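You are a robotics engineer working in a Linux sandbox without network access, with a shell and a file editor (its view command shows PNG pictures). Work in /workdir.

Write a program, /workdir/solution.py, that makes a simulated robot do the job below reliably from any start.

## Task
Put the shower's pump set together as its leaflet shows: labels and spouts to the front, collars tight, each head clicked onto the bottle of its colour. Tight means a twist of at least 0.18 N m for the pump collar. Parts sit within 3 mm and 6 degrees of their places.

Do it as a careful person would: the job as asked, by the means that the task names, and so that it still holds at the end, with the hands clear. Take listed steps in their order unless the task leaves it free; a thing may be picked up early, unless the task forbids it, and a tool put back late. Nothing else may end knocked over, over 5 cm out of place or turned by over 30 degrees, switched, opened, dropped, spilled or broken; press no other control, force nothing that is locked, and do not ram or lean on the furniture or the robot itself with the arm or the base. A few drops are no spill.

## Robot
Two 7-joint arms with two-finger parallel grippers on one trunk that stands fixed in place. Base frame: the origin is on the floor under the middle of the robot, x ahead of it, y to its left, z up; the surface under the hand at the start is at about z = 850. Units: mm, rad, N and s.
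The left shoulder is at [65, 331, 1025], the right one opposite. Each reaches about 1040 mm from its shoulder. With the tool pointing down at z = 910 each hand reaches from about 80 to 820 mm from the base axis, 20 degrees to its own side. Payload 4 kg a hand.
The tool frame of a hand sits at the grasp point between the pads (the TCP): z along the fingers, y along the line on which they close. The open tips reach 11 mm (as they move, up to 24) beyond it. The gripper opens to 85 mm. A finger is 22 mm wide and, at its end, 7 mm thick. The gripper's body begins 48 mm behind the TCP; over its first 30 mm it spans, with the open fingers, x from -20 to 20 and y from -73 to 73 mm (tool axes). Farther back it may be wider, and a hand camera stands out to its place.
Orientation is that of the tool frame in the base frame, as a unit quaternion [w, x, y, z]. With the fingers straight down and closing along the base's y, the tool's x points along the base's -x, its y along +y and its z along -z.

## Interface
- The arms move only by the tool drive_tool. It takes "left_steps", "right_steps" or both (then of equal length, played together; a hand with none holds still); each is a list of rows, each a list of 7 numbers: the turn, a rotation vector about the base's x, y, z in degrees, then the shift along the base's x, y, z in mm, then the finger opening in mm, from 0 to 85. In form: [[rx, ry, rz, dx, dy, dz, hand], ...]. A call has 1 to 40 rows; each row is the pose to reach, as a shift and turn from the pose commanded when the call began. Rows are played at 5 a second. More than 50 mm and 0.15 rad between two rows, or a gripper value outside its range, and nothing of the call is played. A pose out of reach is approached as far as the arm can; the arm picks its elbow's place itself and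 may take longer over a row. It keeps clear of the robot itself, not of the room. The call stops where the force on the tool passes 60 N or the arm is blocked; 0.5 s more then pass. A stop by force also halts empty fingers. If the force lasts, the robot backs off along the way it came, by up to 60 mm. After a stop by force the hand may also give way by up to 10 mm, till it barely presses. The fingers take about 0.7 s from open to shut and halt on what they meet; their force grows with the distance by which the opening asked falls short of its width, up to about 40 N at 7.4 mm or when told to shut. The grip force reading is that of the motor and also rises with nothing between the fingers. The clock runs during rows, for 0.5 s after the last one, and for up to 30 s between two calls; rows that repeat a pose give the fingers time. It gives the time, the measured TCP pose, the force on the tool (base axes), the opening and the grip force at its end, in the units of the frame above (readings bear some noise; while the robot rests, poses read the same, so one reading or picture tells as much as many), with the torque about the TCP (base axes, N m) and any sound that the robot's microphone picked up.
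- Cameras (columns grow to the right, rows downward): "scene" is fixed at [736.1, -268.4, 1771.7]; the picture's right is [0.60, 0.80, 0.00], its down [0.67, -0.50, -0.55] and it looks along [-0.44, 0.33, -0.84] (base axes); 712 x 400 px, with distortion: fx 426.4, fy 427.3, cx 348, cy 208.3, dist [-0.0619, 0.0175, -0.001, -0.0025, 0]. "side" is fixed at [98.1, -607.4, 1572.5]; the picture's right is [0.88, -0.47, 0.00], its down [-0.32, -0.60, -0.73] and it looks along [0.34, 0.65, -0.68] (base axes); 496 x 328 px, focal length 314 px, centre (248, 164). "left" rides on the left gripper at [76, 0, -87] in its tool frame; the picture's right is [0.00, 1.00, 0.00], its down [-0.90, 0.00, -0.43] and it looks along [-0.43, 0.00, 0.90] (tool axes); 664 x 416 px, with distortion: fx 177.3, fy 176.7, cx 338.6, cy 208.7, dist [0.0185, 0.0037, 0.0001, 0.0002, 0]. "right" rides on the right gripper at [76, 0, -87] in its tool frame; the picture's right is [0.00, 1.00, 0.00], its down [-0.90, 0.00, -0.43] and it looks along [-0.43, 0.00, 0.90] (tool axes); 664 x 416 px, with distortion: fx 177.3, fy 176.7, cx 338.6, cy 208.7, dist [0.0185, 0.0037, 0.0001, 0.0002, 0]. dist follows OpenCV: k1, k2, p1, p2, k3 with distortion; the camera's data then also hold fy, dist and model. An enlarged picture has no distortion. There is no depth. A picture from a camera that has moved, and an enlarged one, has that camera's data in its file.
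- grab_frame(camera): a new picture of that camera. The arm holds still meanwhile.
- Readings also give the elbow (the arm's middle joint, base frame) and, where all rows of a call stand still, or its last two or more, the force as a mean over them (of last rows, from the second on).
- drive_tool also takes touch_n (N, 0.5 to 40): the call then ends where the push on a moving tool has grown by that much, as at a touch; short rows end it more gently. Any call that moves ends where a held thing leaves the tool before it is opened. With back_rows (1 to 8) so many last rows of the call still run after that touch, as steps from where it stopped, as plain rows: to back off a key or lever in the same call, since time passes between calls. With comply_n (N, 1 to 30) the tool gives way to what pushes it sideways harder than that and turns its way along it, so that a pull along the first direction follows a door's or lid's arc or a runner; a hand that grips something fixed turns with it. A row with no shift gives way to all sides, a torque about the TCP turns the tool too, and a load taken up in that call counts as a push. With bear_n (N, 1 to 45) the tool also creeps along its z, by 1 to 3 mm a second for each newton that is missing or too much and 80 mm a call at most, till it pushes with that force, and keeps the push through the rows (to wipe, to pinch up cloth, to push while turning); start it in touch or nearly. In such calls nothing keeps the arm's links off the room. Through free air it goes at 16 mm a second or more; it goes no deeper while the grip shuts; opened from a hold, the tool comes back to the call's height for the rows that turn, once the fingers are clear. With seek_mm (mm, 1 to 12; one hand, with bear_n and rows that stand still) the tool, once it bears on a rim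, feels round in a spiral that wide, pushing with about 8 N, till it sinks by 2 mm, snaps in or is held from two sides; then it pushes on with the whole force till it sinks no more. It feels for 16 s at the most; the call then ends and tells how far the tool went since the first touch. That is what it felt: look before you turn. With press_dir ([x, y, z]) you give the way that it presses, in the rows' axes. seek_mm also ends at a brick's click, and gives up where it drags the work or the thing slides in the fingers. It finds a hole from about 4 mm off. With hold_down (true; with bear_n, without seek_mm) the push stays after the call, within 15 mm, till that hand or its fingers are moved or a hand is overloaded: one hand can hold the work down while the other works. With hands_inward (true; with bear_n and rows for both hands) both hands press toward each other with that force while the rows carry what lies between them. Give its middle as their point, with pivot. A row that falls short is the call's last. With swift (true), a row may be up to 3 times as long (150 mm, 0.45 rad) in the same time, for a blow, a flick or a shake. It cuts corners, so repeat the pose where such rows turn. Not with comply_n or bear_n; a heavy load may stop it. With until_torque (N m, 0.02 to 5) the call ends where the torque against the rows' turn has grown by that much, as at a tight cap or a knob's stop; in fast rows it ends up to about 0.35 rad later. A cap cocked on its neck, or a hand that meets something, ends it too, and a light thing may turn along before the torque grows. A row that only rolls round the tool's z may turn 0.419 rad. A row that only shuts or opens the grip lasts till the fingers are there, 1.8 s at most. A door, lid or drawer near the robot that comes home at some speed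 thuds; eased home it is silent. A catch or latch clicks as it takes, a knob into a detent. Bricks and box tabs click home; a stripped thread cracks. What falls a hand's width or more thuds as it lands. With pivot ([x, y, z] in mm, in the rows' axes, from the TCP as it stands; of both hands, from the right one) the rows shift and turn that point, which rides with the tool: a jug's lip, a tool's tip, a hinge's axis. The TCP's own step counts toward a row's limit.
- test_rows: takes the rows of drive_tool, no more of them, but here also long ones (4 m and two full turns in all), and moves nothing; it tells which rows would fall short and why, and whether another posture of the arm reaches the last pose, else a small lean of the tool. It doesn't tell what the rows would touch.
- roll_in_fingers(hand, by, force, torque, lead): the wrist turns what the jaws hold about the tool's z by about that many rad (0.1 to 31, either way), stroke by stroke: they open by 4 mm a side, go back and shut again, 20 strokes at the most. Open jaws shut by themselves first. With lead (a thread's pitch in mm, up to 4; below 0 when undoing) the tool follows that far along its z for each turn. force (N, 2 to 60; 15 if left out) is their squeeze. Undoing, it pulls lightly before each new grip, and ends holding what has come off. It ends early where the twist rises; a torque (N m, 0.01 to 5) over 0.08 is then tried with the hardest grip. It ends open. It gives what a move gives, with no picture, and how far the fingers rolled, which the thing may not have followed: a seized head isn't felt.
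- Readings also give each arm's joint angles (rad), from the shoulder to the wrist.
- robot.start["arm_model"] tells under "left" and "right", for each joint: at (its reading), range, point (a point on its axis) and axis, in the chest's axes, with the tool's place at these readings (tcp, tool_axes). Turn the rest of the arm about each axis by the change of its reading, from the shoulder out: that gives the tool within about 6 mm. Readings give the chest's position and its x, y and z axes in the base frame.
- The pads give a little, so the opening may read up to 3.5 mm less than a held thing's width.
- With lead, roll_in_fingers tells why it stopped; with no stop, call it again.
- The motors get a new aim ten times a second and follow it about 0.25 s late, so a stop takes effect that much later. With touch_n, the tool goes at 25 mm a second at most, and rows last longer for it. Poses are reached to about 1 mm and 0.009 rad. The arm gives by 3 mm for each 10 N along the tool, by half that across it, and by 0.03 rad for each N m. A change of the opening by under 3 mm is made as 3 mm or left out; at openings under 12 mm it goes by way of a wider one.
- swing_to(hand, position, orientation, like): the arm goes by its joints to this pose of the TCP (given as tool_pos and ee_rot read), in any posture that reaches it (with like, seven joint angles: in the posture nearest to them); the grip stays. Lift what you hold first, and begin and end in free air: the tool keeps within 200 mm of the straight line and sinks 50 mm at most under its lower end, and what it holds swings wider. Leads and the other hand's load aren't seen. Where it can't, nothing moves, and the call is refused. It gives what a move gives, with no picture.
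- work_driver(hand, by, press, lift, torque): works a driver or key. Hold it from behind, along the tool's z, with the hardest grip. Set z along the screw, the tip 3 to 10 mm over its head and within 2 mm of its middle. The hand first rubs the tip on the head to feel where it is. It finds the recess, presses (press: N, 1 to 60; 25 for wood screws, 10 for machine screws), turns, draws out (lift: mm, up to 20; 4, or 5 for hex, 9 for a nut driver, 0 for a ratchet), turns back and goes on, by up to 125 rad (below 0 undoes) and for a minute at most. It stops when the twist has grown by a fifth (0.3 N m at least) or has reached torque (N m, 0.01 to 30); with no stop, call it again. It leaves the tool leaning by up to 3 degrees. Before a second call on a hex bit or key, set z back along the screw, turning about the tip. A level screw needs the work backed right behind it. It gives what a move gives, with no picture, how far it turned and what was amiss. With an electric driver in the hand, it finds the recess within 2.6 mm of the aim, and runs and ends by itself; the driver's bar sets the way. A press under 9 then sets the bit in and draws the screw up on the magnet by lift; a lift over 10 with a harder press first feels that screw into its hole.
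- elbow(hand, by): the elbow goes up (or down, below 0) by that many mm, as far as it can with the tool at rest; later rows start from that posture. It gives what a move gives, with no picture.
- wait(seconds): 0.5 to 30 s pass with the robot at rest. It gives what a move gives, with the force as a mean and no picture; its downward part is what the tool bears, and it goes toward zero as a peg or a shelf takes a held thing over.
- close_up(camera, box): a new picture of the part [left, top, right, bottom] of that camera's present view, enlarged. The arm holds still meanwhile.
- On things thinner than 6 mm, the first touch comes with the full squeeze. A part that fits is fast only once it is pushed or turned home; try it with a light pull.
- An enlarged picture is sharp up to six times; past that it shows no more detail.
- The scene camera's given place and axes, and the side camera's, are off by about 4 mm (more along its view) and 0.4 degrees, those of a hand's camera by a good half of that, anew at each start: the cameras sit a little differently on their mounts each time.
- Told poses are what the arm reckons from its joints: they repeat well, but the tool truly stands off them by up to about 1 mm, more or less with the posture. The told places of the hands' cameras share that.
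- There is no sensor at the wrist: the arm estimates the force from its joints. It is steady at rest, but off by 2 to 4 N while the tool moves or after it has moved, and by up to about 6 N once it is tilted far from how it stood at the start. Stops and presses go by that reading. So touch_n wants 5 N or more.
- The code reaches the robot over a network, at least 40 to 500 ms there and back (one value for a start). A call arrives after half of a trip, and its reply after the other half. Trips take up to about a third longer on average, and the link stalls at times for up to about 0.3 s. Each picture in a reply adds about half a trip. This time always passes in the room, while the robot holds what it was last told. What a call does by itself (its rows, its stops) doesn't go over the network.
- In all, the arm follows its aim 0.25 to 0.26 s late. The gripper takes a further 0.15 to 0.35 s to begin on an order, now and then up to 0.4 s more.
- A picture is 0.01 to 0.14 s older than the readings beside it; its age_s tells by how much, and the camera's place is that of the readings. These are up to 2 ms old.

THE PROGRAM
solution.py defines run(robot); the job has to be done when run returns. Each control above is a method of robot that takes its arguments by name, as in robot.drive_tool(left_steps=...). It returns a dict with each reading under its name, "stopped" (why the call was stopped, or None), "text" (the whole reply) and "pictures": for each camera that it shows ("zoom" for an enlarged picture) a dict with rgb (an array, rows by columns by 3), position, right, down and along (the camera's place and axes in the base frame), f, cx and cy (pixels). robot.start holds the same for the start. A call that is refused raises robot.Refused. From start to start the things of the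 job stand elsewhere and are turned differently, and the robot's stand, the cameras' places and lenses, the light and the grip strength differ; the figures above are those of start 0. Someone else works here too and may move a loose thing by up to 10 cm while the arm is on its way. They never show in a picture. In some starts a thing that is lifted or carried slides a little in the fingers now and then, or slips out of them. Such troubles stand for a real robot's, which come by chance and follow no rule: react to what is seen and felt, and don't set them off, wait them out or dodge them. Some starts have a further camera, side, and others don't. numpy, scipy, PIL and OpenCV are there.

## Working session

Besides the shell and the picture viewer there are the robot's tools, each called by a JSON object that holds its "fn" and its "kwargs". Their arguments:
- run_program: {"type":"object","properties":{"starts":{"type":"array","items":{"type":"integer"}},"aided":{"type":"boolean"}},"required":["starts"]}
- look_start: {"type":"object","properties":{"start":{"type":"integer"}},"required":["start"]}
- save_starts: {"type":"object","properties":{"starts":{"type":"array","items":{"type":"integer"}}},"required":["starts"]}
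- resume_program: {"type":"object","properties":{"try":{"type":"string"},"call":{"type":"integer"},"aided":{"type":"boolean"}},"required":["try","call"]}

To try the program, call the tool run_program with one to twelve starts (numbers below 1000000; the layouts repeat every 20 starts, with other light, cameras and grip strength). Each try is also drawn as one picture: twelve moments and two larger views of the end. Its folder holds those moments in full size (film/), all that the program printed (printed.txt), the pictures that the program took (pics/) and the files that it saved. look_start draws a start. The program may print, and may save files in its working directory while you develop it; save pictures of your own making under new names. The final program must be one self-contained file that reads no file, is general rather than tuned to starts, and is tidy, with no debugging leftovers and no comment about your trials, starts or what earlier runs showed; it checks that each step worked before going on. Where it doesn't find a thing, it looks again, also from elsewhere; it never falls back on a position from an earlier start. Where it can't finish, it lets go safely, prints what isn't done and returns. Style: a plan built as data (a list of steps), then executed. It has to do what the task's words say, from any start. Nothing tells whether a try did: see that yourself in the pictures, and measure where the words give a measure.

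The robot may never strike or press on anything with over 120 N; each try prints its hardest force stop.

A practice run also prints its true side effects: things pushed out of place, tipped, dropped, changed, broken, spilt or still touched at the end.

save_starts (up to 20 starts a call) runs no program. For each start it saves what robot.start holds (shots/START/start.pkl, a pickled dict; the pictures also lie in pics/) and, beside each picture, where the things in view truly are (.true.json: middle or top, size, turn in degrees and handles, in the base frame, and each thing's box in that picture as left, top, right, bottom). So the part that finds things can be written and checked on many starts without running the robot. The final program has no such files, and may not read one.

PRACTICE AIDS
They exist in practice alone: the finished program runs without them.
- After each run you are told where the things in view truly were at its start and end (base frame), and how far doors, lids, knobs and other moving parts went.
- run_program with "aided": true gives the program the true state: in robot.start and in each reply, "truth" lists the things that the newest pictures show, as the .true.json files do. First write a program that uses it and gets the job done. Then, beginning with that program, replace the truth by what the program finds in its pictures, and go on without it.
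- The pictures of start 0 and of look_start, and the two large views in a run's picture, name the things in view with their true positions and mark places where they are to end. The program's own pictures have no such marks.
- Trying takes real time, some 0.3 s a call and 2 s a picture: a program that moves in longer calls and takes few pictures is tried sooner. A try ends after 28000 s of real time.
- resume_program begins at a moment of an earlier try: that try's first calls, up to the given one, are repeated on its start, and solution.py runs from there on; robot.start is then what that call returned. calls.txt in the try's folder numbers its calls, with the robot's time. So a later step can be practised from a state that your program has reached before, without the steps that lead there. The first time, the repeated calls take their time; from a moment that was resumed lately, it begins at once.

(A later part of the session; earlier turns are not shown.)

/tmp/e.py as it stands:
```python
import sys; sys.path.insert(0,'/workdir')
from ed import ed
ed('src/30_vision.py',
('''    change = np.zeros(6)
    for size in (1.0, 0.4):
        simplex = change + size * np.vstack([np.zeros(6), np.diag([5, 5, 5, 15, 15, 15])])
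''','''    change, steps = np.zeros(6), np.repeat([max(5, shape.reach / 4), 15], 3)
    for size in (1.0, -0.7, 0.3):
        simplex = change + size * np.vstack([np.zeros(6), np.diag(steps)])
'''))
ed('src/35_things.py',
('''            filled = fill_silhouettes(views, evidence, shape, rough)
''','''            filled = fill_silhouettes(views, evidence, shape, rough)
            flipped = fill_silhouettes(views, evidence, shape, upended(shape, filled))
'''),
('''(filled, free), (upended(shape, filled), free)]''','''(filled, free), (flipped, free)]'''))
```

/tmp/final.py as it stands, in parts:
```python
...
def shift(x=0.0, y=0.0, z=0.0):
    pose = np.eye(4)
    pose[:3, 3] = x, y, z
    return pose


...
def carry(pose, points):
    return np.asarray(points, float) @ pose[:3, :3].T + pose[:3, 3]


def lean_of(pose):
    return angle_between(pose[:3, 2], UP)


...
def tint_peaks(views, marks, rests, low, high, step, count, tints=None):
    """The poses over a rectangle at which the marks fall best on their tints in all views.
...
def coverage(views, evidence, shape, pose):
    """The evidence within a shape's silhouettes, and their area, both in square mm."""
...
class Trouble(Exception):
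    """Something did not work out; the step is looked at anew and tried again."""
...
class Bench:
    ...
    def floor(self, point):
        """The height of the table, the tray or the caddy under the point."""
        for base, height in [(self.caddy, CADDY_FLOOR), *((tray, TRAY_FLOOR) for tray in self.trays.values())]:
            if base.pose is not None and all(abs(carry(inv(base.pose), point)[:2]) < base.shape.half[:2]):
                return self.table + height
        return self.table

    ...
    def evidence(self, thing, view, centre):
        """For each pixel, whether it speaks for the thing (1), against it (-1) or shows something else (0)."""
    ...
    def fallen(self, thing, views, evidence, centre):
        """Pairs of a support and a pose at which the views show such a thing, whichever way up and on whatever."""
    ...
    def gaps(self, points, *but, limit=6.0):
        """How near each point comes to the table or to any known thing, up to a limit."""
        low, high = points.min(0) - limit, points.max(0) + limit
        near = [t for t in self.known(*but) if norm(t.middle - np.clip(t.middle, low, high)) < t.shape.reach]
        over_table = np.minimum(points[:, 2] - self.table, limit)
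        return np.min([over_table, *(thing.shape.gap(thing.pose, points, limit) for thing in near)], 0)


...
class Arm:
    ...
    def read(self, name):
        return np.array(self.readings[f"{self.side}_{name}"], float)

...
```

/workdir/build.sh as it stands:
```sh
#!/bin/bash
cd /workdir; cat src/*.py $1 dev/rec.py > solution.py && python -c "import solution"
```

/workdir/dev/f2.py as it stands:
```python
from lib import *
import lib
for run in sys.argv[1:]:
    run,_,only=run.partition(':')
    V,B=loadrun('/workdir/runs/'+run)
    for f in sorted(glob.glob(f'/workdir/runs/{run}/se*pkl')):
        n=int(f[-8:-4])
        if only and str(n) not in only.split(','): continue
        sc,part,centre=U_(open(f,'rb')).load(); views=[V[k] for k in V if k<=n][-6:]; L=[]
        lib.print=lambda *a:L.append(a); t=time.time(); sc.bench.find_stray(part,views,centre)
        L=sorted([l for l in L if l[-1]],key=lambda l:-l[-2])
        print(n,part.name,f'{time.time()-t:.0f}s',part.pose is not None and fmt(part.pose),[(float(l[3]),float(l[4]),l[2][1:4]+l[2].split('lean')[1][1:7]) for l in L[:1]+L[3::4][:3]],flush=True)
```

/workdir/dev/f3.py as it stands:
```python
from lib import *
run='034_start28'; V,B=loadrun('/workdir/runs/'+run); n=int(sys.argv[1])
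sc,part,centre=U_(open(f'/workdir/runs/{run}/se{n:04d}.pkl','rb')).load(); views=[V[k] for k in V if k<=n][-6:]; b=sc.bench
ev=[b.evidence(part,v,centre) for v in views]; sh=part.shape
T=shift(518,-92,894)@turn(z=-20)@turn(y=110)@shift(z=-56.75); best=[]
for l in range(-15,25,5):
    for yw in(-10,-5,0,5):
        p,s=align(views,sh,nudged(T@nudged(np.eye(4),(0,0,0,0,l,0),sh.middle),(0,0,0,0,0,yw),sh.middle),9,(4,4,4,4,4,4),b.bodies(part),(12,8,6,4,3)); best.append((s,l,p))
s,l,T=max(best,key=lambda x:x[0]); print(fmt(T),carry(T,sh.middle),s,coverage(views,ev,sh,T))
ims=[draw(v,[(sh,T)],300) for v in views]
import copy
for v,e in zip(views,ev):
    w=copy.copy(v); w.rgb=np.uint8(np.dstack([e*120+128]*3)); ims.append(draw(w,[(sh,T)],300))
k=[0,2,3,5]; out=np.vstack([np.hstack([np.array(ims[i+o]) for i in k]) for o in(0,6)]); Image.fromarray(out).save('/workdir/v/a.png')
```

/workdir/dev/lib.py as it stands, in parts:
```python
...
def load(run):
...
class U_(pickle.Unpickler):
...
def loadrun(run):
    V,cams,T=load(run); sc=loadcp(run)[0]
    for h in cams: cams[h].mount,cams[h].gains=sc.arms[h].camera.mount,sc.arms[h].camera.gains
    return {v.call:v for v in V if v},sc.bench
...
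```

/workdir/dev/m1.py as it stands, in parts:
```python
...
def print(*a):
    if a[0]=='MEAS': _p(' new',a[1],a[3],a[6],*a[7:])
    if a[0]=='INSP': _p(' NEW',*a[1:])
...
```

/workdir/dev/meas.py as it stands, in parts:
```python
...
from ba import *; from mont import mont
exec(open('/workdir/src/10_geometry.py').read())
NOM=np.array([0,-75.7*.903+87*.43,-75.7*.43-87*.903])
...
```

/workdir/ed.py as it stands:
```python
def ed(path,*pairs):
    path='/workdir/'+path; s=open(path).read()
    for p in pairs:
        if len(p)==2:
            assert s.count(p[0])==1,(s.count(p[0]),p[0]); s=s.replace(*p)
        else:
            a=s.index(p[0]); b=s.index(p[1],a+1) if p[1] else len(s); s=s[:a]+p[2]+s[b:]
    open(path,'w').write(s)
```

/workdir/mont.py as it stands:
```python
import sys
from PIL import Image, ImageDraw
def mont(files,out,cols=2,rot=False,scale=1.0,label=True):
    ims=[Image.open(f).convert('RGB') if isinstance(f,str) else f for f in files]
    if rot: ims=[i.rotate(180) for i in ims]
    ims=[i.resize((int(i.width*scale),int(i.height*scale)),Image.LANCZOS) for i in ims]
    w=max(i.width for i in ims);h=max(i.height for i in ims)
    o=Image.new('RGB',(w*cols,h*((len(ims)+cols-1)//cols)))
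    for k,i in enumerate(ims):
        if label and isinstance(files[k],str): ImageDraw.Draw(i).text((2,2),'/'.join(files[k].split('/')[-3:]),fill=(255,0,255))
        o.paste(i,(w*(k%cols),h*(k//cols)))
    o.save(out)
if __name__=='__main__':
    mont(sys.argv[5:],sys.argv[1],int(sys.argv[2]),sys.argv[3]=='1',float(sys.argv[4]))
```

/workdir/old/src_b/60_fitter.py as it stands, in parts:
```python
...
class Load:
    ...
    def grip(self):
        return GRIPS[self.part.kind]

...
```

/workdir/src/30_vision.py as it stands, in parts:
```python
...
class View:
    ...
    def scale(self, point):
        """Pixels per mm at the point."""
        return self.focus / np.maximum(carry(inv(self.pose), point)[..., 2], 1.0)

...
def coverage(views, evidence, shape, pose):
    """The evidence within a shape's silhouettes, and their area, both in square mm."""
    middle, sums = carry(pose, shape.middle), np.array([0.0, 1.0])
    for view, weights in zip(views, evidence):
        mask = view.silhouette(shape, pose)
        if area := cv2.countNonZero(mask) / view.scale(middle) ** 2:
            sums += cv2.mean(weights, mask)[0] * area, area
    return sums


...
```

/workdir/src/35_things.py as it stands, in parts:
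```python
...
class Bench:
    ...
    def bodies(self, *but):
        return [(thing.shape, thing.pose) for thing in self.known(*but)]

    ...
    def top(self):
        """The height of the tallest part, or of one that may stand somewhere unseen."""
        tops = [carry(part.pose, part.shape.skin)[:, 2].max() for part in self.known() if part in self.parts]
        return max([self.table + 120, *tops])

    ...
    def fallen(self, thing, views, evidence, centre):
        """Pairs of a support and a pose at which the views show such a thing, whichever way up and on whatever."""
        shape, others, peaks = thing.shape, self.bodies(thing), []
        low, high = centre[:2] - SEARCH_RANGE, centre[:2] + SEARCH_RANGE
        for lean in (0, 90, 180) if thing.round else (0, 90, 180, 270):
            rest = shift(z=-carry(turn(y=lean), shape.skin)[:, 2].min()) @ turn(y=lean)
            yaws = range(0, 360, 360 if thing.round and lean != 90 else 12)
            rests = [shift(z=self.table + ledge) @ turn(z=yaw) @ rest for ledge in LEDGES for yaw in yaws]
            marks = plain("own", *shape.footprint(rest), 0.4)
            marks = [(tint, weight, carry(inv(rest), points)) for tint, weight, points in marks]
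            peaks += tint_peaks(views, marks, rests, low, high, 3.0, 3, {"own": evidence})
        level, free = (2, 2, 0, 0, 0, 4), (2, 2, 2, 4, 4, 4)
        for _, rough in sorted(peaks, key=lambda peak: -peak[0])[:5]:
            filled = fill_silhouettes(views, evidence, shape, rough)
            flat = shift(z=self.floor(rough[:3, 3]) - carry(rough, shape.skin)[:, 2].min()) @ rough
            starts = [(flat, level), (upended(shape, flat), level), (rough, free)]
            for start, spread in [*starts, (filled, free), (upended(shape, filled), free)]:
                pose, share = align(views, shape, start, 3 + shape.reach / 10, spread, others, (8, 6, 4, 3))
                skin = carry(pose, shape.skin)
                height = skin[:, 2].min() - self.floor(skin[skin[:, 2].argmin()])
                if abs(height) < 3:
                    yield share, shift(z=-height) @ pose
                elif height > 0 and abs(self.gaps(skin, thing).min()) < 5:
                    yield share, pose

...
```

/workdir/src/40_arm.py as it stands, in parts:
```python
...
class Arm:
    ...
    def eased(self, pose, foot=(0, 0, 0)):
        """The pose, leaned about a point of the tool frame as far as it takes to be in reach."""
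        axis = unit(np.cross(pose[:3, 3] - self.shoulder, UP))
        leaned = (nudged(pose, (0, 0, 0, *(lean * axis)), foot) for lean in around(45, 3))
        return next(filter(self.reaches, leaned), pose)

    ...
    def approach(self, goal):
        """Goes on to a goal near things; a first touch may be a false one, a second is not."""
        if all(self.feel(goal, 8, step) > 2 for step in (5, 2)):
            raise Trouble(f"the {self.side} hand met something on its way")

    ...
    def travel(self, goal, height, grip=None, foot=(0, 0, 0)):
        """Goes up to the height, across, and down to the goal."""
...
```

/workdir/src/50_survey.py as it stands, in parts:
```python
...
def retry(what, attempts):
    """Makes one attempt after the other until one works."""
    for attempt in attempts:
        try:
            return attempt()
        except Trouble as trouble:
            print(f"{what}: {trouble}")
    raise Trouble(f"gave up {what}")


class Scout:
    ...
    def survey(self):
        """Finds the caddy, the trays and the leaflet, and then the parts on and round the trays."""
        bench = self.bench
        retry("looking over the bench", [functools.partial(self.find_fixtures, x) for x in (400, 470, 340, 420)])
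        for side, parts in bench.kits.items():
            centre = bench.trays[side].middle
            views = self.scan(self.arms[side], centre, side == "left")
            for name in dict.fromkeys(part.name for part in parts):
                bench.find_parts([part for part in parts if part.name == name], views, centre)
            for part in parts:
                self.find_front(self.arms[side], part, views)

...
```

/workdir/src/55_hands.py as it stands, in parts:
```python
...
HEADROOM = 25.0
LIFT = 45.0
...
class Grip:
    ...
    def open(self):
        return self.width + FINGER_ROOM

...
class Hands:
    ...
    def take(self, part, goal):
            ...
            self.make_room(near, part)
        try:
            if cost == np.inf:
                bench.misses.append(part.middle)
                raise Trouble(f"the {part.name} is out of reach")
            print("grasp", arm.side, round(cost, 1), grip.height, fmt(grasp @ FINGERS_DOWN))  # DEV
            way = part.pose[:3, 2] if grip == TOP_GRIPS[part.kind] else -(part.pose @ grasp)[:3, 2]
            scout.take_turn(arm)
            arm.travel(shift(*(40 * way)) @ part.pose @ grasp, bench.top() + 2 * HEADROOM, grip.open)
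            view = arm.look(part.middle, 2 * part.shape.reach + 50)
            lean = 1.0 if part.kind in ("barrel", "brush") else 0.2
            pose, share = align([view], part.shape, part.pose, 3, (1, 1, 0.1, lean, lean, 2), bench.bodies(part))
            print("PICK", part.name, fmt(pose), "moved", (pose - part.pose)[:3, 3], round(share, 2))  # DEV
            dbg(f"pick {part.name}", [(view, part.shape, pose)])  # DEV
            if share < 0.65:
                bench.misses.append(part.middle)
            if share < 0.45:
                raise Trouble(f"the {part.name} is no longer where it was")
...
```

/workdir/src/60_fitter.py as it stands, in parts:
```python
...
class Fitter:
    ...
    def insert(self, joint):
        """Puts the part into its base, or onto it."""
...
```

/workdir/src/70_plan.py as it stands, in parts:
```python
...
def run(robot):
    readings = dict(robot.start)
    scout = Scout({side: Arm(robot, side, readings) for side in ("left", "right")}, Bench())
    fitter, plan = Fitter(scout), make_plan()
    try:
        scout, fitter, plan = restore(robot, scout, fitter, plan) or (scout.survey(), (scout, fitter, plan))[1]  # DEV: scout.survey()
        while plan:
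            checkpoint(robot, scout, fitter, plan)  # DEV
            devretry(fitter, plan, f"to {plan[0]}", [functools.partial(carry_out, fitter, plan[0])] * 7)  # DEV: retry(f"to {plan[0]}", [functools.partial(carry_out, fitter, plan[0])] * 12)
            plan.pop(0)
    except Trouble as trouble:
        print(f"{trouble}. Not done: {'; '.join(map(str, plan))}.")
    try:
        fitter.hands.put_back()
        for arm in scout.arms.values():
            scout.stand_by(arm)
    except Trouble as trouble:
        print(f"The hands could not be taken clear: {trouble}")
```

```bash
cd /workdir; python /tmp/e.py; cd dev; (timeout 500 python f2.py 024_start2:170,247 025_start4:118,246,351,430,546,642,703 029_start1 035_start34:520 > f2b.txt 2>&1 &); timeout 500 python f2.py 034_start28:97,111,125,139,153 026_start9:123 2>&1 | cut -c1-200; sleep 120; cut -c1-200 f2b.txt; grep -h FOUND ../runs/{024_start2,025_start4,029_start1,035_start34}/out.txt | cut -c1-100
```

```text
97 orange bottle 31s [461.23 -63.   892.08] lean [31.61 84.27] yaw -20.6 [(0.46, 0.78, '461[31.61')]
111 orange bottle 40s [554.39 -98.24 876.08] lean [-34.02 -83.32] yaw 157.8 [(0.52, 0.88, '554[-34.0'), (0.5, 0.67, '464[33.79')]
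125 orange bottle 36s [561.82 -98.25 892.08] lean [-26.61 -85.98] yaw 162.8 [(0.49, 0.81, '561[-26.6'), (0.5, 0.69, '463[33.34')]
139 orange bottle 43s [554.58 -98.61 892.08] lean [-33.24 -83.64] yaw 158.3 [(0.48, 0.81, '554[-33.2'), (0.45, 0.69, ' 55[-31.8')]
153 orange bottle 41s [554.79 -98.38 876.08] lean [-34.04 -83.32] yaw 157.8 [(0.53, 0.74, '554[-34.0'), (0.43, 0.69, '556[-27.4'), (0.41, 0.67, '464[34.25')]
123 blue bottle 31s [433.59 154.06 877.45] lean [-66.32  60.68] yaw 135.0 [(0.69, 0.81, '433[-66.3')]
170 barrel 10s [392.59  32.81 854.62] lean [-11.41  85.02] yaw 6.1 [(0.83, 1.22, '392[-11.4'), (0.72, 1.07, '391[-11.9')]
247 spring 14s [ 330.21 -312.35  855.01] lean [0. 0.] yaw 5.3 [(0.59, 0.99, ' 33[0. 0.'), (0.58, 0.98, ' 33[ 0. -'), (0.55, 0.95, ' 33[ 0.02'), (0.52, 0.92, ' 33[-0.  ')]
118 blue bottle 40s [447.93   7.07 876.37] lean [-89.47  -9.72] yaw 96.2 [(0.82, 1.16, '447[-89.4'), (0.72, 1.01, '437[89.47')]
246 spring 18s [ 432.52 -199.09  856.32] lean [87.26  2.68] yaw -172.3 [(0.52, 0.95, ' 43[-92.6'), (0.5, 0.93, ' 43[-89.9'), (0.5, 0.92, ' 43[-96.4'), (0.42, 0.72, '587[0.02 ')]
351 piston 12s [ 356.22 -208.39  857.06] lean [-92.48   8.2 ] yaw 173.2 [(0.8, 1.24, ' 35[-92.2'), (0.79, 1.24, ' 35[-92.4'), (0.55, 0.89, ' 35[89.98')]
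430 collar 9s False []
546 orange head 15s [ 428.67 -141.63  884.62] lean [-136.52 -116.36] yaw 9.6 [(0.91, 1.05, ' 42[-136.'), (0.86, 1.01, ' 42[ 0.  '), (0.59, 0.73, ' 42[-8.93')]
642 brush 11s [354.96  86.61 864.94] lean [-89.15   4.24] yaw 87.8 [(0.77, 1.17, '354[-89.1'), (0.43, 0.77, '363[90.05')]
703 funnel 21s [357.47  82.72 854.29] lean [-59.4   26.82] yaw 86.5 [(0.8, 1.06, '357[-59.4')]
176 barrel 12s [349.5  312.43 855.07] lean [1.81 0.4 ] yaw 2.6 [(0.87, 1.17, '349[1.81 '), (0.79, 1.08, '350[0. 0.')]
379 collar 8s [ 351.91 -203.53  855.48] lean [1.62 0.73] yaw 65.4 [(0.89, 1.24, ' 35[1.62 '), (0.62, 0.96, ' 35[-0.  ')]
532 green head 17s [425.34 -81.95 870.3 ] lean [-153.79   24.69] yaw -0.7 [(0.86, 1.27, '425[-153.'), (0.63, 1.01, '424[15.1 '), (0.5, 0.81, '425[0. 0.'), (0.4, 0.74, '414[-4.13')]
596 blue head 14s [408.17 -79.84 868.18] lean [-170.63  -53.66] yaw 159.5 [(0.91, 1.26, '408[-170.'), (0.87, 1.22, '408[0.01 '), (0.65, 0.97, '407[1.24 ')]
520 collar 11s [ 490.52 -252.16  876.22] lean [168.69 -62.11] yaw -172.5 [(0.88, 1.2, ' 49[168.6'), (0.8, 1.12, ' 49[-0.  '), (0.62, 0.95, ' 48[0. 0.')]
FOUND barrel [392.6   32.82 854.72] lean [-11.41  85.09] yaw -172.4
FOUND spring [ 330.51 -312.35  855.18] lean [-1.62  0.48] yaw -106.5
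FOUND green head [ 445.78 -305.48  866.38] lean [77.19 45.93] yaw 29.6
FOUND green head [ 441.37 -306.43  866.43] lean [75.5  47.96] yaw 27.9
FOUND green head [ 442.5  -307.11  866.5 ] lean [75.48 48.01] yaw 36.2
FOUND funnel [209.19 297.89 850.46] lean [0.04 0.19] yaw 168.4
FOUND funnel [209.33 297.97 850.65] lean [-0.05  0.01] yaw -96.5
FOUND blue bottle [447.18   7.23 877.68] lean [-87.69 -10.77] yaw -21.7
FOUND blue bottle [436.77 104.53 878.87] lean [90.54  9.48] yaw -25.8
FOUND spring [ 432.57 -199.    856.33] lean [86.22  3.3 ] yaw 97.2
FOUND spring [ 443.18 -196.91  856.17] lean [85.36 24.3 ] yaw 20.6
FOUND piston [ 356.22 -208.4   857.07] lean [-92.59   8.15] yaw 173.4
FOUND collar [ 351.75 -298.53  871.46] lean [-87.56 -21.55] yaw -1.7
FOUND orange head [ 428.67 -141.63  884.62] lean [-136.91 -115.91] yaw 9.6
FOUND brush [354.96  86.61 864.95] lean [-89.15   4.24] yaw 87.8
FOUND funnel [357.47  82.5  854.24] lean [-59.79  26.9 ] yaw 95.7
FOUND barrel [349.5  312.43 855.07] lean [1.81 0.4 ] yaw 2.6
FOUND collar [ 352.7  -203.76  854.94] lean [-0.02 -0.02] yaw 0.0
FOUND green head [425.34 -81.95 870.3 ] lean [-153.8    24.59] yaw -0.7
FOUND blue head [408.17 -79.84 868.18] lean [-170.63  -53.66] yaw 159.5
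FOUND green bottle [531.66 375.52 854.89] lean [ 0.11 -0.05] yaw -90.1
FOUND green bottle [510.87 268.35 855.19] lean [-0.16 -0.05] yaw -83.8
FOUND blue bottle [532.68 203.25 854.97] lean [-0.19 -0.13] yaw -86.2
FOUND collar [ 490.52 -252.16  876.22] lean [168.69 -62.11] yaw -172.5
```

```bash
cd /workdir/dev; cat > f4.py <<'EOF'
from lib import *
import lib
run='034_start28'; V,B=loadrun('/workdir/runs/'+run); n=int(sys.argv[1])
sc,part,centre=U_(open(f'/workdir/runs/{run}/se{n:04d}.pkl','rb')).load(); views=[V[k] for k in V if k<=n][-6:]; b=sc.bench
ev=[b.evidence(part,v,centre) for v in views]; sh=part.shape
_al=align
def al(views,shape,start,slide,spread,*a):
    p,s=_al(views,shape,start,slide,spread,*a)
    if spread[2]: 
        skin=carry(p,sh.skin); print('%4.0f %5.0f ->'%(lean_of(start),coverage(views,ev,sh,start)[0]),carry(p,sh.middle),'%4.0f %.2f gap %.1f h %.1f'%(lean_of(p),s,b.gaps(skin,part).min(),skin[:,2].min()-b.floor(skin[skin[:,2].argmin()])))
    return p,s
lib.align=al
list(b.fallen(part,views,ev,centre))
EOF
python f4.py 97; python f3.py 97
```

```text
  90 12150 -> [516.16 -84.76 916.88]   90 0.39 gap -0.4 h 24.1
 110 24420 -> [512.4  -80.33 882.99]  112 0.57 gap -8.7 h -8.7
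  49 24498 -> [509.14 -78.69 883.1 ]   49 0.43 gap -25.1 h -25.1
 180   145 -> [530.04 -86.92 920.48]  179 0.28 gap 6.0 h 13.4
 136 25318 -> [509.71 -79.27 886.77]  134 0.74 gap -11.8 h -11.8
  47 24500 -> [503.83 -76.66 885.4 ]   47 0.44 gap -23.8 h -23.8
   0  -373 -> [539.4  -94.72 946.08]    2 0.22 gap 6.0 h 37.8
  97 24293 -> [514.84 -80.77 876.  ]   97 0.59 gap -8.0 h -6.5
  89 24221 -> [498.91 -71.01 871.13]   88 0.44 gap -10.7 h -10.7
   0 -1957 -> [483.76 -64.64 951.34]    1 0.26 gap 2.8 h 44.0
  97 24296 -> [514.74 -81.24 875.81]   97 0.58 gap -7.7 h -7.3
  88 24218 -> [498.78 -71.27 871.76]   89 0.44 gap -9.4 h -9.4
  90 13365 -> [509.59 -78.88 918.23]   90 0.39 gap 0.6 h 25.8
  87 24197 -> [501.16 -76.99 873.1 ]   88 0.44 gap -7.9 h -7.9
  97 24296 -> [514.81 -80.84 875.97]   97 0.59 gap -7.8 h -6.4
[467.95 -65.93 927.32] lean [ 43.21 117.4 ] yaw 160.7 [511.53 -81.96 894.68] 0.9072134845017952 [21885.87 32993.71]
```

```bash
cd /workdir; cat > /tmp/e.py <<'EOF'
import sys; sys.path.insert(0,'/workdir')
from ed import ed
ed('src/30_vision.py',
('''their area, both in square mm."""
    middle, sums = carry(pose, shape.middle), np.array([0.0, 1.0])
''','''their area, both as solid angles."""
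    sums = np.array([0.0, 1e-9])
'''),
("cv2.countNonZero(mask) / view.scale(middle) ** 2","cv2.countNonZero(mask) / view.focus**2"))
EOF
python /tmp/e.py; cd dev; (timeout 500 python f2.py 024_start2:170,247 025_start4:118,246,351,443,546,642,703 029_start1 035_start34:520 > f2b.txt 2>&1 &); timeout 500 python f2.py 034_start28:97,111,125,139,153 026_start9:123 2>&1 | cut -c1-140; sleep 20; cut -c1-130 f2b.txt
```

```text
97 orange bottle 37s [461.23 -63.   892.08] lean [31.61 84.27] yaw -20.6 [(0.46, 0.78, '461[31.61')]
111 orange bottle 47s [468.32 -65.02 928.77] lean [ 42.69 117.53] yaw 153.5 [(0.82, 1.17, '468[ 42.7'), (0.8, 1.15, '468[ 42.6'), (0.5, 0.67
125 orange bottle 44s [467.95 -64.96 928.65] lean [ 42.74 117.43] yaw 153.7 [(0.81, 1.15, '467[ 42.7'), (0.51, 0.73, '554[-33.9'), (0.4, 0.6
139 orange bottle 41s [468.21 -65.15 928.85] lean [ 42.79 117.57] yaw 153.5 [(0.82, 1.17, '468[ 42.7'), (0.8, 1.15, '468[ 42.7'), (0.45, 0.7
153 orange bottle 39s [468.23 -64.86 928.71] lean [ 42.82 117.44] yaw 153.6 [(0.83, 1.18, '468[ 42.7'), (0.82, 1.16, '468[ 42.8'), (0.43, 0.
123 blue bottle 30s False []
170 barrel 11s [392.59  32.81 854.59] lean [-11.42  85.  ] yaw 28.4 [(0.82, 1.22, '392[-11.4'), (0.72, 1.07, '391[-11.9')]
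247 spring 16s [ 330.21 -312.35  855.01] lean [0. 0.] yaw 5.3 [(0.59, 0.99, ' 33[0. 0.'), (0.6, 0.98, ' 33[-1.13'), (0.56, 0.95, '
118 blue bottle 48s [447.93   7.07 876.37] lean [-89.47  -9.72] yaw 96.2 [(0.82, 1.16, '447[-89.4'), (0.72, 1.01, '437[89.47')]
246 spring 23s [ 433.24 -220.86  856.37] lean [-89.96  -2.57] yaw 91.6 [(0.52, 0.95, ' 43[-93.5'), (0.5, 0.93, ' 43[-89.9'), (0.48
351 piston 15s [ 356.21 -208.39  857.03] lean [-92.46   8.21] yaw 172.9 [(0.79, 1.24, ' 35[-92.4'), (0.79, 1.24, ' 35[-92.4'), (0.
443 collar 12s [ 351.91 -298.4   871.25] lean [-87.23 -22.17] yaw 104.3 [(0.77, 1.22, ' 35[-87.2'), (0.6, 0.98, ' 34[84.98'), (0.4
546 orange head 15s [ 428.67 -141.63  884.62] lean [-136.52 -116.36] yaw 9.6 [(0.91, 1.05, ' 42[-136.'), (0.86, 1.01, ' 42[ 0.  ')
642 brush 11s [354.96  86.61 864.94] lean [-89.15   4.24] yaw 87.8 [(0.78, 1.18, '354[-89.1'), (0.43, 0.76, '363[90.4 ')]
703 funnel 19s [357.45  82.57 854.32] lean [-59.65  26.9 ] yaw 112.8 [(0.8, 1.06, '357[-59.6'), (0.44, 0.61, '380[-123.')]
176 barrel 13s [349.5  312.43 855.07] lean [1.81 0.4 ] yaw 2.6 [(0.87, 1.17, '349[1.81 '), (0.77, 1.07, '349[1.43 ')]
379 collar 7s [ 352.31 -204.01  855.03] lean [-0.06 -0.12] yaw 19.9 [(0.91, 1.27, ' 35[-0.06'), (0.62, 0.95, ' 35[-0.  ')]
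532 green head 16s [425.34 -81.95 870.3 ] lean [-153.79   24.57] yaw -0.7 [(0.86, 1.27, '425[-153.'), (0.63, 1.01, '424[15.13'), (
596 blue head 14s [408.17 -79.84 868.18] lean [-170.63  -53.66] yaw 159.5 [(0.91, 1.26, '408[-170.'), (0.87, 1.22, '408[0.01 '), (
520 collar 10s [ 490.52 -252.16  876.22] lean [168.69 -62.11] yaw -172.5 [(0.88, 1.2, ' 49[168.6'), (0.8, 1.13, ' 49[-0.  '), (0.6
```

```bash
cd /workdir; grep -nE "FOUND blue|PICK blue|stray.*blue bottle" runs/026_start9/out.txt | cut -c1-130 | head -8; cd dev; sed -e "s/034_start28/026_start9/; s/%5.0f/%.4f/; s/if spread\[2\]: /if 1:/" f4.py > f5.py; python f5.py 123
```

```text
138:PICK blue bottle [432.22 204.68 855.42] lean [-0.04  0.06] yaw -90.0 moved [ 0.09 -0.16  0.01] 0.84
158:stray? blue bottle [435.69 156.57 876.96] lean [-59.39  54.83] yaw 61.0 0.64 0.76 True
159:stray? blue bottle [505.1  230.8  893.65] lean [ 72.76 -68.37] yaw -119.7 0.56 0.66 True
160:stray? blue bottle [500.26 226.53 886.09] lean [ 67.59 -62.4 ] yaw 92.9 0.66 0.74 True
161:FOUND blue bottle [435.69 156.57 876.96] lean [-59.39  54.83] yaw 61.0
166:PICK blue bottle [432.92 153.93 876.97] lean [-58.67  55.63] yaw 60.4 moved [-2.77 -2.64  0.  ] 0.49
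203:stray? blue bottle [426.16 207.24 855.45] lean [-0.01 -0.09] yaw 1.0 0.82 1.12 True
204:stray? blue bottle [425.98 207.64 968.97] lean [-0.02 -0.  ] yaw -86.2 0.55 0.78 True
   0 -0.0502 -> [453.62 172.89 912.22]    0 0.32 gap 0.0 h 5.0
 180 -0.0792 -> [451.01 172.96 912.22]  180 0.39 gap -1.1 h 0.0
   0 -0.1111 -> [456.23 171.26 949.76]    2 0.32 gap 6.0 h 36.5
  24 0.0407 -> [468.96 193.38 867.57]   24 0.42 gap -46.1 h -46.1
 159 0.0397 -> [464.02 183.43 858.87]  159 0.60 gap -48.9 h -53.9
 180 -0.0468 -> [451.05 172.99 912.22]  180 0.39 gap -1.2 h 0.0
   0 -0.0287 -> [455.08 172.87 912.22]    0 0.32 gap -1.2 h 0.0
 180 -0.1379 -> [454.07 173.25 949.34]  179 0.35 gap 6.0 h 36.9
 157 0.0398 -> [464.19 189.19 850.82]  157 0.54 gap -56.7 h -61.7
  24 0.0405 -> [467.84 194.49 869.35]   25 0.45 gap -45.3 h -45.3
   0 -0.0560 -> [492.36 210.27 907.22]    0 0.27 gap 0.0 h 0.0
 180 -0.0776 -> [497.69 213.1  907.22]  180 0.30 gap 0.0 h 0.0
   0 -0.1189 -> [502.44 210.87 946.12]    1 0.27 gap 6.0 h 38.2
  28 0.0397 -> [467.86 194.69 865.39]   29 0.44 gap -49.0 h -49.0
 158 0.0397 -> [465.92 190.94 856.37]  158 0.53 gap -51.4 h -56.4
 180 -0.0941 -> [450.98 172.86 912.22]  180 0.37 gap -1.0 h 0.0
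   0 -0.0634 -> [447.98 168.06 912.22]    0 0.26 gap -1.5 h 5.0
 180 -0.1155 -> [450.92 171.56 920.43]  179 0.37 gap 4.3 h 8.0
 167 0.0652 -> [455.49 179.37 854.45]  167 0.65 gap -54.1 h -59.1
  14 0.0652 -> [453.3  175.64 867.88]   14 0.45 gap -44.4 h -44.4
 180 -0.0797 -> [497.66 213.08 907.22]  180 0.30 gap 0.0 h 0.0
   0 -0.0591 -> [501.8  216.72 907.22]    0 0.24 gap -0.3 h 0.0
 180 -0.0840 -> [498.35 215.4  909.76]  178 0.32 gap 2.1 h 2.1
 156 0.0394 -> [458.89 186.88 854.32]  150 0.60 gap -51.6 h -56.6
  24 0.0407 -> [468.96 193.39 867.8 ]   24 0.43 gap -45.9 h -45.9
```

```bash
cd /workdir; cat > /tmp/e.py <<'EOF'
import sys; sys.path.insert(0,'/workdir')
from ed import ed
ed('src/35_things.py',
("shape, others, peaks = thing.shape, self.bodies(thing), []","shape, others, firsts, further = thing.shape, self.bodies(thing), [], []"),
('''            peaks += tint_peaks(views, marks, rests, low, high, 3.0, 3, {"own": evidence})
''','''            peaks = tint_peaks(views, marks, rests, low, high, 3.0, 3, {"own": evidence})
            firsts, further = firsts + peaks[:1], further + peaks[1:]
'''),
("sorted(peaks, key=lambda peak: -peak[0])[:5]:","firsts + sorted(further, key=lambda peak: -peak[0])[:3]:"))
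ed('src/55_hands.py',
('''            arm.travel(shift(*(40 * way)) @ part.pose @ grasp, bench.top() + 2 * HEADROOM, grip.open)
''','''            hover = shift(*(40 * way)) @ part.pose @ grasp
            arm.travel(arm.eased(shift(z=LIFT) @ hover), bench.top() + 2 * HEADROOM, grip.open)
            arm.approach(hover)
'''))
EOF
python /tmp/e.py; cd dev; (timeout 500 python f2.py 024_start2:170,247 025_start4:118,246,351,443,546,642,703 029_start1 035_start34:520 > f2b.txt 2>&1 &); timeout 500 python f2.py 034_start28:97,111 026_start9:123 035_start59:185,598 2>&1 | cut -c1-110; sleep 40; cut -c1-110 f2b.txt
```

```text
97 orange bottle 46s [461.23 -63.   892.08] lean [31.61 84.27] yaw -20.6 [(0.46, 0.78, '461[31.61'), (0.43, 0.
111 orange bottle 55s [468.32 -65.02 928.77] lean [ 42.69 117.53] yaw 153.5 [(0.82, 1.17, '468[ 42.7'), (0.81,
123 blue bottle 43s [434.38 153.46 876.32] lean [-66.55  60.59] yaw 47.7 [(0.69, 0.82, '434[-63.3'), (0.59, 0.
185 blue bottle 61s [434.11 197.9  855.5 ] lean [-0.16  0.01] yaw 80.6 [(0.79, 1.06, '434[0. 0.'), (0.78, 1.05
598 blue head 16s [ 372.72 -241.39  855.5 ] lean [-0.04  0.17] yaw -126.5 [(0.83, 1.2, ' 37[-0.04'), (0.82, 1.
170 barrel 13s [392.59  32.81 854.59] lean [-11.42  85.  ] yaw 28.4 [(0.82, 1.22, '392[-11.4'), (0.72, 1.07, '
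247 spring 17s [ 330.21 -312.35  855.01] lean [0. 0.] yaw 5.3 [(0.59, 0.99, ' 33[0. 0.'), (0.6, 0.98, ' 33[-1.
118 blue bottle 56s [447.93   7.07 876.37] lean [-89.47  -9.72] yaw 96.2 [(0.82, 1.16, '447[-89.4'), (0.72, 1.
246 spring 22s [ 433.24 -220.86  856.37] lean [-89.96  -2.57] yaw 91.6 [(0.52, 0.95, ' 43[-93.5'), (0.5, 0.93,
351 piston 16s [ 356.21 -208.39  857.03] lean [-92.46   8.21] yaw 172.9 [(0.79, 1.24, ' 35[-92.4'), (0.79, 1.2
443 collar 11s [ 351.91 -298.4   871.25] lean [-87.23 -22.17] yaw 104.3 [(0.77, 1.22, ' 35[-87.2'), (0.6, 0.98
546 orange head 18s [ 428.68 -141.65  884.64] lean [ -80.35 -160.23] yaw 9.5 [(0.91, 1.05, ' 42[ -80.'), (0.86
642 brush 15s [354.96  86.61 864.94] lean [-89.15   4.24] yaw 87.8 [(0.78, 1.18, '354[-89.1'), (0.44, 0.77, '3
703 funnel 22s [357.45  82.57 854.32] lean [-59.65  26.9 ] yaw 112.8 [(0.8, 1.06, '357[-59.6'), (0.44, 0.61, '
176 barrel 17s [349.5  312.43 855.07] lean [1.81 0.4 ] yaw 2.6 [(0.87, 1.17, '349[1.81 '), (0.77, 1.07, '349[1
379 collar 10s [ 352.72 -203.75  854.99] lean [0. 0.] yaw 4.6 [(0.91, 1.27, ' 35[-0.16'), (0.85, 1.21, ' 35[-0
532 green head 25s [425.34 -81.95 870.3 ] lean [-153.79   24.57] yaw -0.7 [(0.86, 1.27, '425[-153.'), (0.63, 1
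596 blue head 20s [408.15 -79.82 868.22] lean [-146.2 -102.5] yaw 159.8 [(0.9, 1.26, '408[-146.'), (0.87, 1.22
```

```bash
cd /workdir; cat final.py; python final.py /tmp/fin.py; cat > /tmp/unused.py <<'EOF'
import ast,re,sys,collections
src=open('/tmp/fin.py').read(); t=ast.parse(src)
loads=collections.Counter(); 
for n in ast.walk(t):
    if isinstance(n,ast.Name) and isinstance(n.ctx,ast.Load): loads[n.id]+=1
    if isinstance(n,ast.Attribute) and isinstance(n.ctx,ast.Load): loads[n.attr]+=1
for n in ast.walk(t):
    if isinstance(n,(ast.FunctionDef,ast.ClassDef)) and not loads[n.name] and not n.name.startswith('__'): print('def',n.name)
    if isinstance(n,ast.alias) and not loads[(n.asname or n.name)]: print('import',n.name)
    if isinstance(n,ast.Attribute) and isinstance(n.ctx,ast.Store) and not loads[n.attr]: print('attr',n.attr)
    if isinstance(n,ast.Name) and isinstance(n.ctx,ast.Store) and not loads[n.id] and n.id!='_': print('name',n.id)
    if isinstance(n,ast.FunctionDef):
        L={m.id for m in ast.walk(n) if isinstance(m,ast.Name) and isinstance(m.ctx,ast.Load)}
        S={m.id for m in ast.walk(n) if isinstance(m,ast.Name) and isinstance(m.ctx,ast.Store)}|{a.arg for a in n.args.args}
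        if S-L-{'_','self'}: print('local',n.name,S-L-{'_','self'})
import builtins
defs={n.id for n in ast.walk(t) if isinstance(n,ast.Name) and isinstance(n.ctx,ast.Store)}|{n.name for n in ast.walk(t) if isinstance(n,(ast.FunctionDef,ast.ClassDef,ast.ExceptHandler))}|{n.arg for n in ast.walk(t) if isinstance(n,ast.arg)}|{n.asname or n.name for n in ast.walk(t) if isinstance(n,ast.alias)}|set(dir(builtins))
print('undefined',{n.id for n in ast.walk(t) if isinstance(n,ast.Name)}-defs)
EOF
python /tmp/unused.py; grep -n "print(\|DEV" /tmp/fin.py; sed -n 1,255p /tmp/fin.py
```

```text
import glob, re, subprocess, sys
parts = []
for f in sorted(glob.glob('/workdir/src/*.py')):
    out = []
    for l in open(f).read().strip('\n').split('\n'):
        m = re.match(r'(\s*).*  # DEV: (.*)$', l)
        if m: out.append(m[1] + m[2])
        elif not l.endswith('# DEV'): out.append(l)
    parts.append('\n'.join(out))
text = '\n\n\n'.join(parts) + '\n'
open(sys.argv[1] if len(sys.argv) > 1 else '/workdir/solution.py', 'w').write(text)
for n, l in enumerate(text.split('\n'), 1):
    if len(l) > 120 or 'DEV' in l: print(n, len(l), l)
print(text.count('\n'), 'lines')
2049 lines
local tint_peaks {'score'}
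def run
def insert
def settle
def tighten
def straighten
def click
undefined set()
216:    def footprint(self, pose):
905:            marks = plain("own", *shape.footprint(rest), 0.4)
1196:            print(f"{what}: {trouble}")
2043:        print(f"{trouble}. Not done: {'; '.join(map(str, plan))}.")
2049:        print(f"The hands could not be taken clear: {trouble}")
import contextlib
import functools
import itertools
from dataclasses import dataclass

import cv2
import numpy as np
from scipy.optimize import minimize
from scipy.spatial import ConvexHull
from scipy.spatial.transform import Rotation

# ---------------------------------------------------------------------------
# Geometry. Lengths are in mm, angles in degrees, poses are 4 x 4 matrices.
# ---------------------------------------------------------------------------

UP = np.array([0.0, 0.0, 1.0])
norm = np.linalg.norm
inv = np.linalg.inv


def unit(v):
    return v / (norm(v, axis=-1, keepdims=True) + 1e-12)


def wrap(angle):
    return (angle + 180.0) % 360.0 - 180.0


def heading(v):
    return float(np.degrees(np.arctan2(v[1], v[0])))


def angle_between(a, b):
    return float(np.degrees(np.arccos(np.clip(unit(a) @ unit(b), -1.0, 1.0))))


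def shift(x=0.0, y=0.0, z=0.0):
    pose = np.eye(4)
    pose[:3, 3] = x, y, z
    return pose


def turn(x=0.0, y=0.0, z=0.0):
    pose = np.eye(4)
    pose[:3, :3] = cv2.Rodrigues(np.radians([x, y, z]).astype(float))[0]
    return pose


def turn_vector(pose):
    return Rotation.from_matrix(pose[:3, :3]).as_rotvec(degrees=True)


def turn_onto(a, b):
    """The least turn that takes direction a to direction b."""
    return turn(*(unit(np.cross(a, b)) * angle_between(a, b)))


def carry(pose, points):
    return np.asarray(points, float) @ pose[:3, :3].T + pose[:3, 3]


def lean_of(pose):
    return angle_between(pose[:3, 2], UP)


def span(low, high, step):
    return np.linspace(low, high, int(round(abs(high - low) / step)) + 1)


def around(limit, step):
    """Zero and the steps to either side of it, the smallest first."""
    return sorted(step * np.arange(-(limit // step), limit // step + 1), key=abs)


def grid(*axes):
    return np.stack(np.meshgrid(*axes, indexing="ij"), -1).reshape(-1, len(axes)).astype(float)


# An edge is a table of samples: point, tangent, radius, slope. Where the radius
# is not zero, the point lies on the axis of a round body and the edge is that
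# body's outline as the camera sees it.


def line(a, b, r0=0.0, r1=0.0, step=1.2):
    a, b = np.array(a, float), np.array(b, float)
    length = norm(b - a)
    count = max(2, int(length / step))
    t = ((np.arange(count) + 0.5) / count)[:, None]
    slope = (abs(r1) - abs(r0)) / length
    return np.hstack([a + t * (b - a), 0 * t + unit(b - a), r0 + t * (r1 - r0), 0 * t + slope])


def flanks(a, b, r0, r1, step=1.2):
    return np.vstack([line(a, b, r0, r1, step), line(a, b, -r0, -r1, step)])


def ring(z, r, x=0.0, y=0.0, step=1.2):
    t = np.linspace(0, 2 * np.pi, max(12, int(2 * np.pi * r / step)), endpoint=False)
    c, s, o = np.cos(t), np.sin(t), 0 * t
    return np.stack([x + r * c, y + r * s, z + o, -s, c, o, o, o], 1)


def polygon(corners, step=3.0):
    return np.vstack([line(a, b, step=step) for a, b in zip(corners, np.roll(corners, 1, 0))])


def rectangle(x, y, z, half_x, half_y, step=3.0):
    signs = ((-1, -1), (1, -1), (1, 1), (-1, 1))
    return polygon([(x + i * half_x, y + j * half_y, z) for i, j in signs], step)


class Rod:
    """A solid cylinder or cut cone from a to b; plain numbers are heights on the z axis."""

    def __init__(self, a, b, r0, r1=None):
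        self.a, self.b = (UP * end if np.isscalar(end) else np.array(end, float) for end in (a, b))
        self.r0, self.r1 = r0, r0 if r1 is None else r1
        self.length, self.axis = norm(self.b - self.a), unit(self.b - self.a)

    def distance(self, points):
        offset = points - self.a
        along = offset @ self.axis
        radial = np.sqrt(np.maximum(np.einsum("...i,...i", offset, offset) - along**2, 0))
        side = radial - self.r0 - (self.r1 - self.r0) * np.clip(along / self.length, 0, 1)
        end = np.maximum(-along, along - self.length)
        return np.where((side > 0) & (end > 0), np.hypot(side, end), np.maximum(side, end))

    def outline(self):
        return [flanks(self.a, self.b, self.r0, self.r1)]

    def surface(self):
        step = max(4.0, max(self.r0, self.r1) / 3.5)
        frame = shift(*self.a) @ turn_onto(UP, self.axis)
        heights = span(0, self.length, min(step, self.length))
        rings = [(z, np.interp(z, (0, self.length), (self.r0, self.r1))) for z in heights]
        rings += [(z, r) for z, top in (rings[0], rings[-1]) for r in np.arange(step / 2, top, step)]
        return carry(frame, np.vstack([ring(z, r, step=step)[:, :3] for z, r in rings]))


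class Block:
    """A solid box between two corners, with its edges rounded by a radius."""

    def __init__(self, low, high, radius=0.0):
        self.middle = (np.array(low, float) + high) / 2
        self.half = abs(np.array(high, float) - low) / 2
        self.radius = radius

    def distance(self, points):
        q = abs(points - self.middle) - self.half + self.radius
        return norm(np.maximum(q, 0), axis=-1) + np.minimum(q.max(-1), 0) - self.radius

    def outline(self):
        if not self.radius:
            return []
        corners = self.middle + grid((-1, 1), (-1, 1), (-1, 1)) * (self.half - self.radius)
        pairs = [(a, b) for a, b in itertools.combinations(corners, 2) if np.sum(a != b) == 1]
        return [flanks(a, b, self.radius, self.radius, max(1.0, norm(a - b) / 60)) for a, b in pairs]

    def surface(self):
        step = max(4.0, np.median(self.half) / 2.2)
        points = grid(*(span(-h, h, min(step, 2 * h)) for h in self.half))
        return self.middle + points[(abs(points) > self.half - 1e-6).any(1)]


class Placed:
    """A solid at a pose within its body."""

    def __init__(self, solid, pose):
        self.solid, self.pose = solid, pose

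    def distance(self, points):
        return self.solid.distance(carry(inv(self.pose), points))

    def surface(self):
        return carry(self.pose, self.solid.surface())


class Shape:
    """A rigid body: its solids, the edges that show in pictures, and how true to size those are.

    Hints are pairs of a vote and an edge that is too vague to fit, or that must not show.
    """

    def __init__(self, solids, edges=(), outlined=True, tolerance=0.3, hints=()):
        self.solids, self.tolerance = solids, tolerance
        edges = [*edges, *(edge for solid in solids if outlined for edge in solid.outline())]
        voted = [*((1.0, edge) for edge in edges), *hints]
        self.edges = np.vstack([edge for _, edge in voted])
        self.votes = np.concatenate([np.full(len(edge), vote) for vote, edge in voted])
        self.skin = self.surface()
        self.middle = (self.skin.min(0) + self.skin.max(0)) / 2
        self.half = self.skin.max(0) - self.middle
        self.reach = norm(self.skin - self.middle, axis=1).max()

    def surface(self):
        points = np.vstack([solid.surface() for solid in self.solids])
        return points[self.distance(points) > -0.1]

    def corners(self):
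        """For each solid, the points that span it."""
        return [points[ConvexHull(points).vertices] for points in (solid.surface() for solid in self.solids)]

    def distance(self, points):
        return np.min([solid.distance(points) for solid in self.solids], 0)

    def gap(self, pose, points, limit):
        """The distance of each point from the body at that pose, up to a limit."""
        local = carry(inv(pose), points)
        near = np.all(abs(local - self.middle) < self.half + limit, -1)
        gaps = np.full(near.shape, float(limit))
        if near.any():
            gaps[near] = np.minimum(self.distance(local[near]), limit)
        return gaps

    def footprint(self, pose):
        """Seen from above at that pose: points within the body, and points just round it."""
        skin = carry(pose, self.skin)
        axes = [span(low - 8, high + 8, max(2.5, self.reach / 12)) for low, high in zip(skin.min(0), skin.max(0))]
        columns = grid(*axes).reshape(-1, len(axes[2]), 3)
        gaps = self.gap(pose, columns, 9)
        points, gaps = columns[np.arange(len(gaps)), gaps.argmin(1)], gaps.min(1)
        return points[gaps < 0], points[(gaps > 2) & (gaps < 7)]

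    def hides(self, pose, points, eye, margin=-0.12):
        """Which points the body hides from the eye."""
        rays = unit(eye - points)
        to_middle = carry(pose, self.middle) - points
        nearest = np.sum(to_middle * rays, 1)
        tested = (norm(to_middle - rays * nearest[:, None], axis=1) < self.reach + 1) & (nearest > -self.reach)
        steps = np.arange(0, 2 * self.reach, min(2.5, max(1.0, self.reach / 30)))
        along = np.maximum(nearest[tested] - self.reach, 0.6)[:, None] + steps
        along = np.minimum(along, norm(eye - points[tested], axis=1)[:, None] - 25)
        marched = points[tested, None] + rays[tested, None] * along[..., None]
        tested[tested] = (self.gap(pose, marched, 3.0) < margin).any(1)
        return tested

    def contour(self, pose, eye):
        """Points and tangents of all edges as seen from the eye, and which of them exist."""
        points, tangents = carry(pose, self.edges[:, :3]), self.edges[:, 3:6] @ pose[:3, :3].T
        radius, slope = self.edges[:, 6:7], self.edges[:, 7:8]
        along = np.sum((eye - points) * tangents, 1, keepdims=True)
        across = eye - points - along * tangents
        cosine = (abs(radius) + slope * along) / (norm(across, axis=1, keepdims=True) + 1e-9)
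        sine = np.sign(radius) * np.sqrt(np.maximum(1 - cosine**2, 0))
        outward = cosine * unit(across) + sine * np.cross(tangents, unit(across))
        return points + abs(radius) * outward, tangents + slope * outward, abs(cosine[:, 0]) < 0.97


# ---------------------------------------------------------------------------
# The shapes of the kit. Each origin is the middle of the foot; the front is -y.
# ---------------------------------------------------------------------------

POCKETS = {"orange": (-76, 24), "green": (0, 24), "blue": (76, 24)}
FUNNEL_SOCKET, BRUSH_SOCKET = (-40, -34), (45, -34)
```

```bash
cd /workdir; cat > /tmp/e.py <<'EOF'
import sys; sys.path.insert(0,'/workdir')
from ed import ed
ed('src/10_geometry.py',('import contextlib\n','''"""Puts the shower's pump set together as its leaflet shows.

The hand cameras find the caddy and the parts by fitting their shapes to close-ups. One hand fits each
part while the other one watches. make_plan lists the steps; run carries them out and checks each.
"""

import contextlib
'''))
ed('src/50_survey.py',
('print(f"{what}: {trouble}")','print(f"Could not yet {what}: {trouble}.")'),
('Trouble(f"gave up {what}")','Trouble(f"Could not {what}")'),
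('retry("looking over the bench"','retry("look over the bench"'))
s=open('/workdir/src/70_plan.py').read().replace('f"to {plan[0]}"','plan[0]'); open('/workdir/src/70_plan.py','w').write(s)
EOF
python /tmp/e.py; grep -n "to insert\|'to \|gave" dev/chk.py; cat dev/chk.py; ./build.sh
```

```text
import sys,re,glob,numpy as np
num=lambda s:[float(x) for x in re.findall(r'-?\d+\.?\d*(?:e[-+]\d+)?',s)]
for run in sorted(sum((glob.glob(f'/workdir/runs/{a}*') for a in sys.argv[1:]),[])):
    n=0;out=[];snaps=0;tight=0;heads={}
    for l in open(run+'/out.txt'):
        l=l.strip(); m=re.match(r'# (\d+) ',l); bad=False
        if m:
            n=int(m[1]); snaps+='snap' in l
            if ' roll_' in l: tight+='torque asked' in l and num(l[l.index('fingers rolled'):])[0]<0.2
            else: bad=('heard' in l and 'snap' not in l) or 'REFUSED' in l or ('stopped' in l and not l.endswith('touch'))
            l=l[:30]+l[l.find('j7'):]
        elif l.startswith('MEAS'):
            v=num(l); k=l.split()[1]; bad=max(map(abs,v[:3]))>1.5 or max(map(abs,v[3:6]))>2.5 or max(map(abs,v[6:8]))>2.5 or min(v[12],v[14],v[15])<0.55 or (v[13]<0.5 and k!='spring')
        elif l.startswith('INSP'):
            v=num(l); bad=v[-1]<0.62 or max(map(abs,v[:2]))>2 or abs(v[2])>(3.5 if 'head' in l else 1.3) or abs(v[5])>2 or max(map(abs,v[3:5]))>2
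            if 'head' in l: heads[l.split()[1]]=(v[2],v[5])
        elif l.startswith('PICK'): v=num(l); bad=v[-1]<(0.55 if 'spring' in l else 0.65) or max(map(abs,v[-4:-2]))>2.2
        elif l.startswith('BORE'): bad=num(l)[0]>0.75
        elif l.startswith('fixture'): bad=num(l)[-2]<0.55
        elif l.startswith('calibrated'): bad=min(num(l)[3:5])<0.76
        elif l.startswith('grasp'): bad=num(l)[0]>25
        elif l.startswith('label'): bad=max(num(l))<0.65
        else: bad=not l.startswith(('STEP','slide?','homed','DOWN','END'))
        if bad: out.append(f'  {n} '+re.sub(r' +',' ',l)[:150])
    print(run[14:],'snaps',snaps,'tight',tight,heads); print('\n'.join(out[:25]))
```

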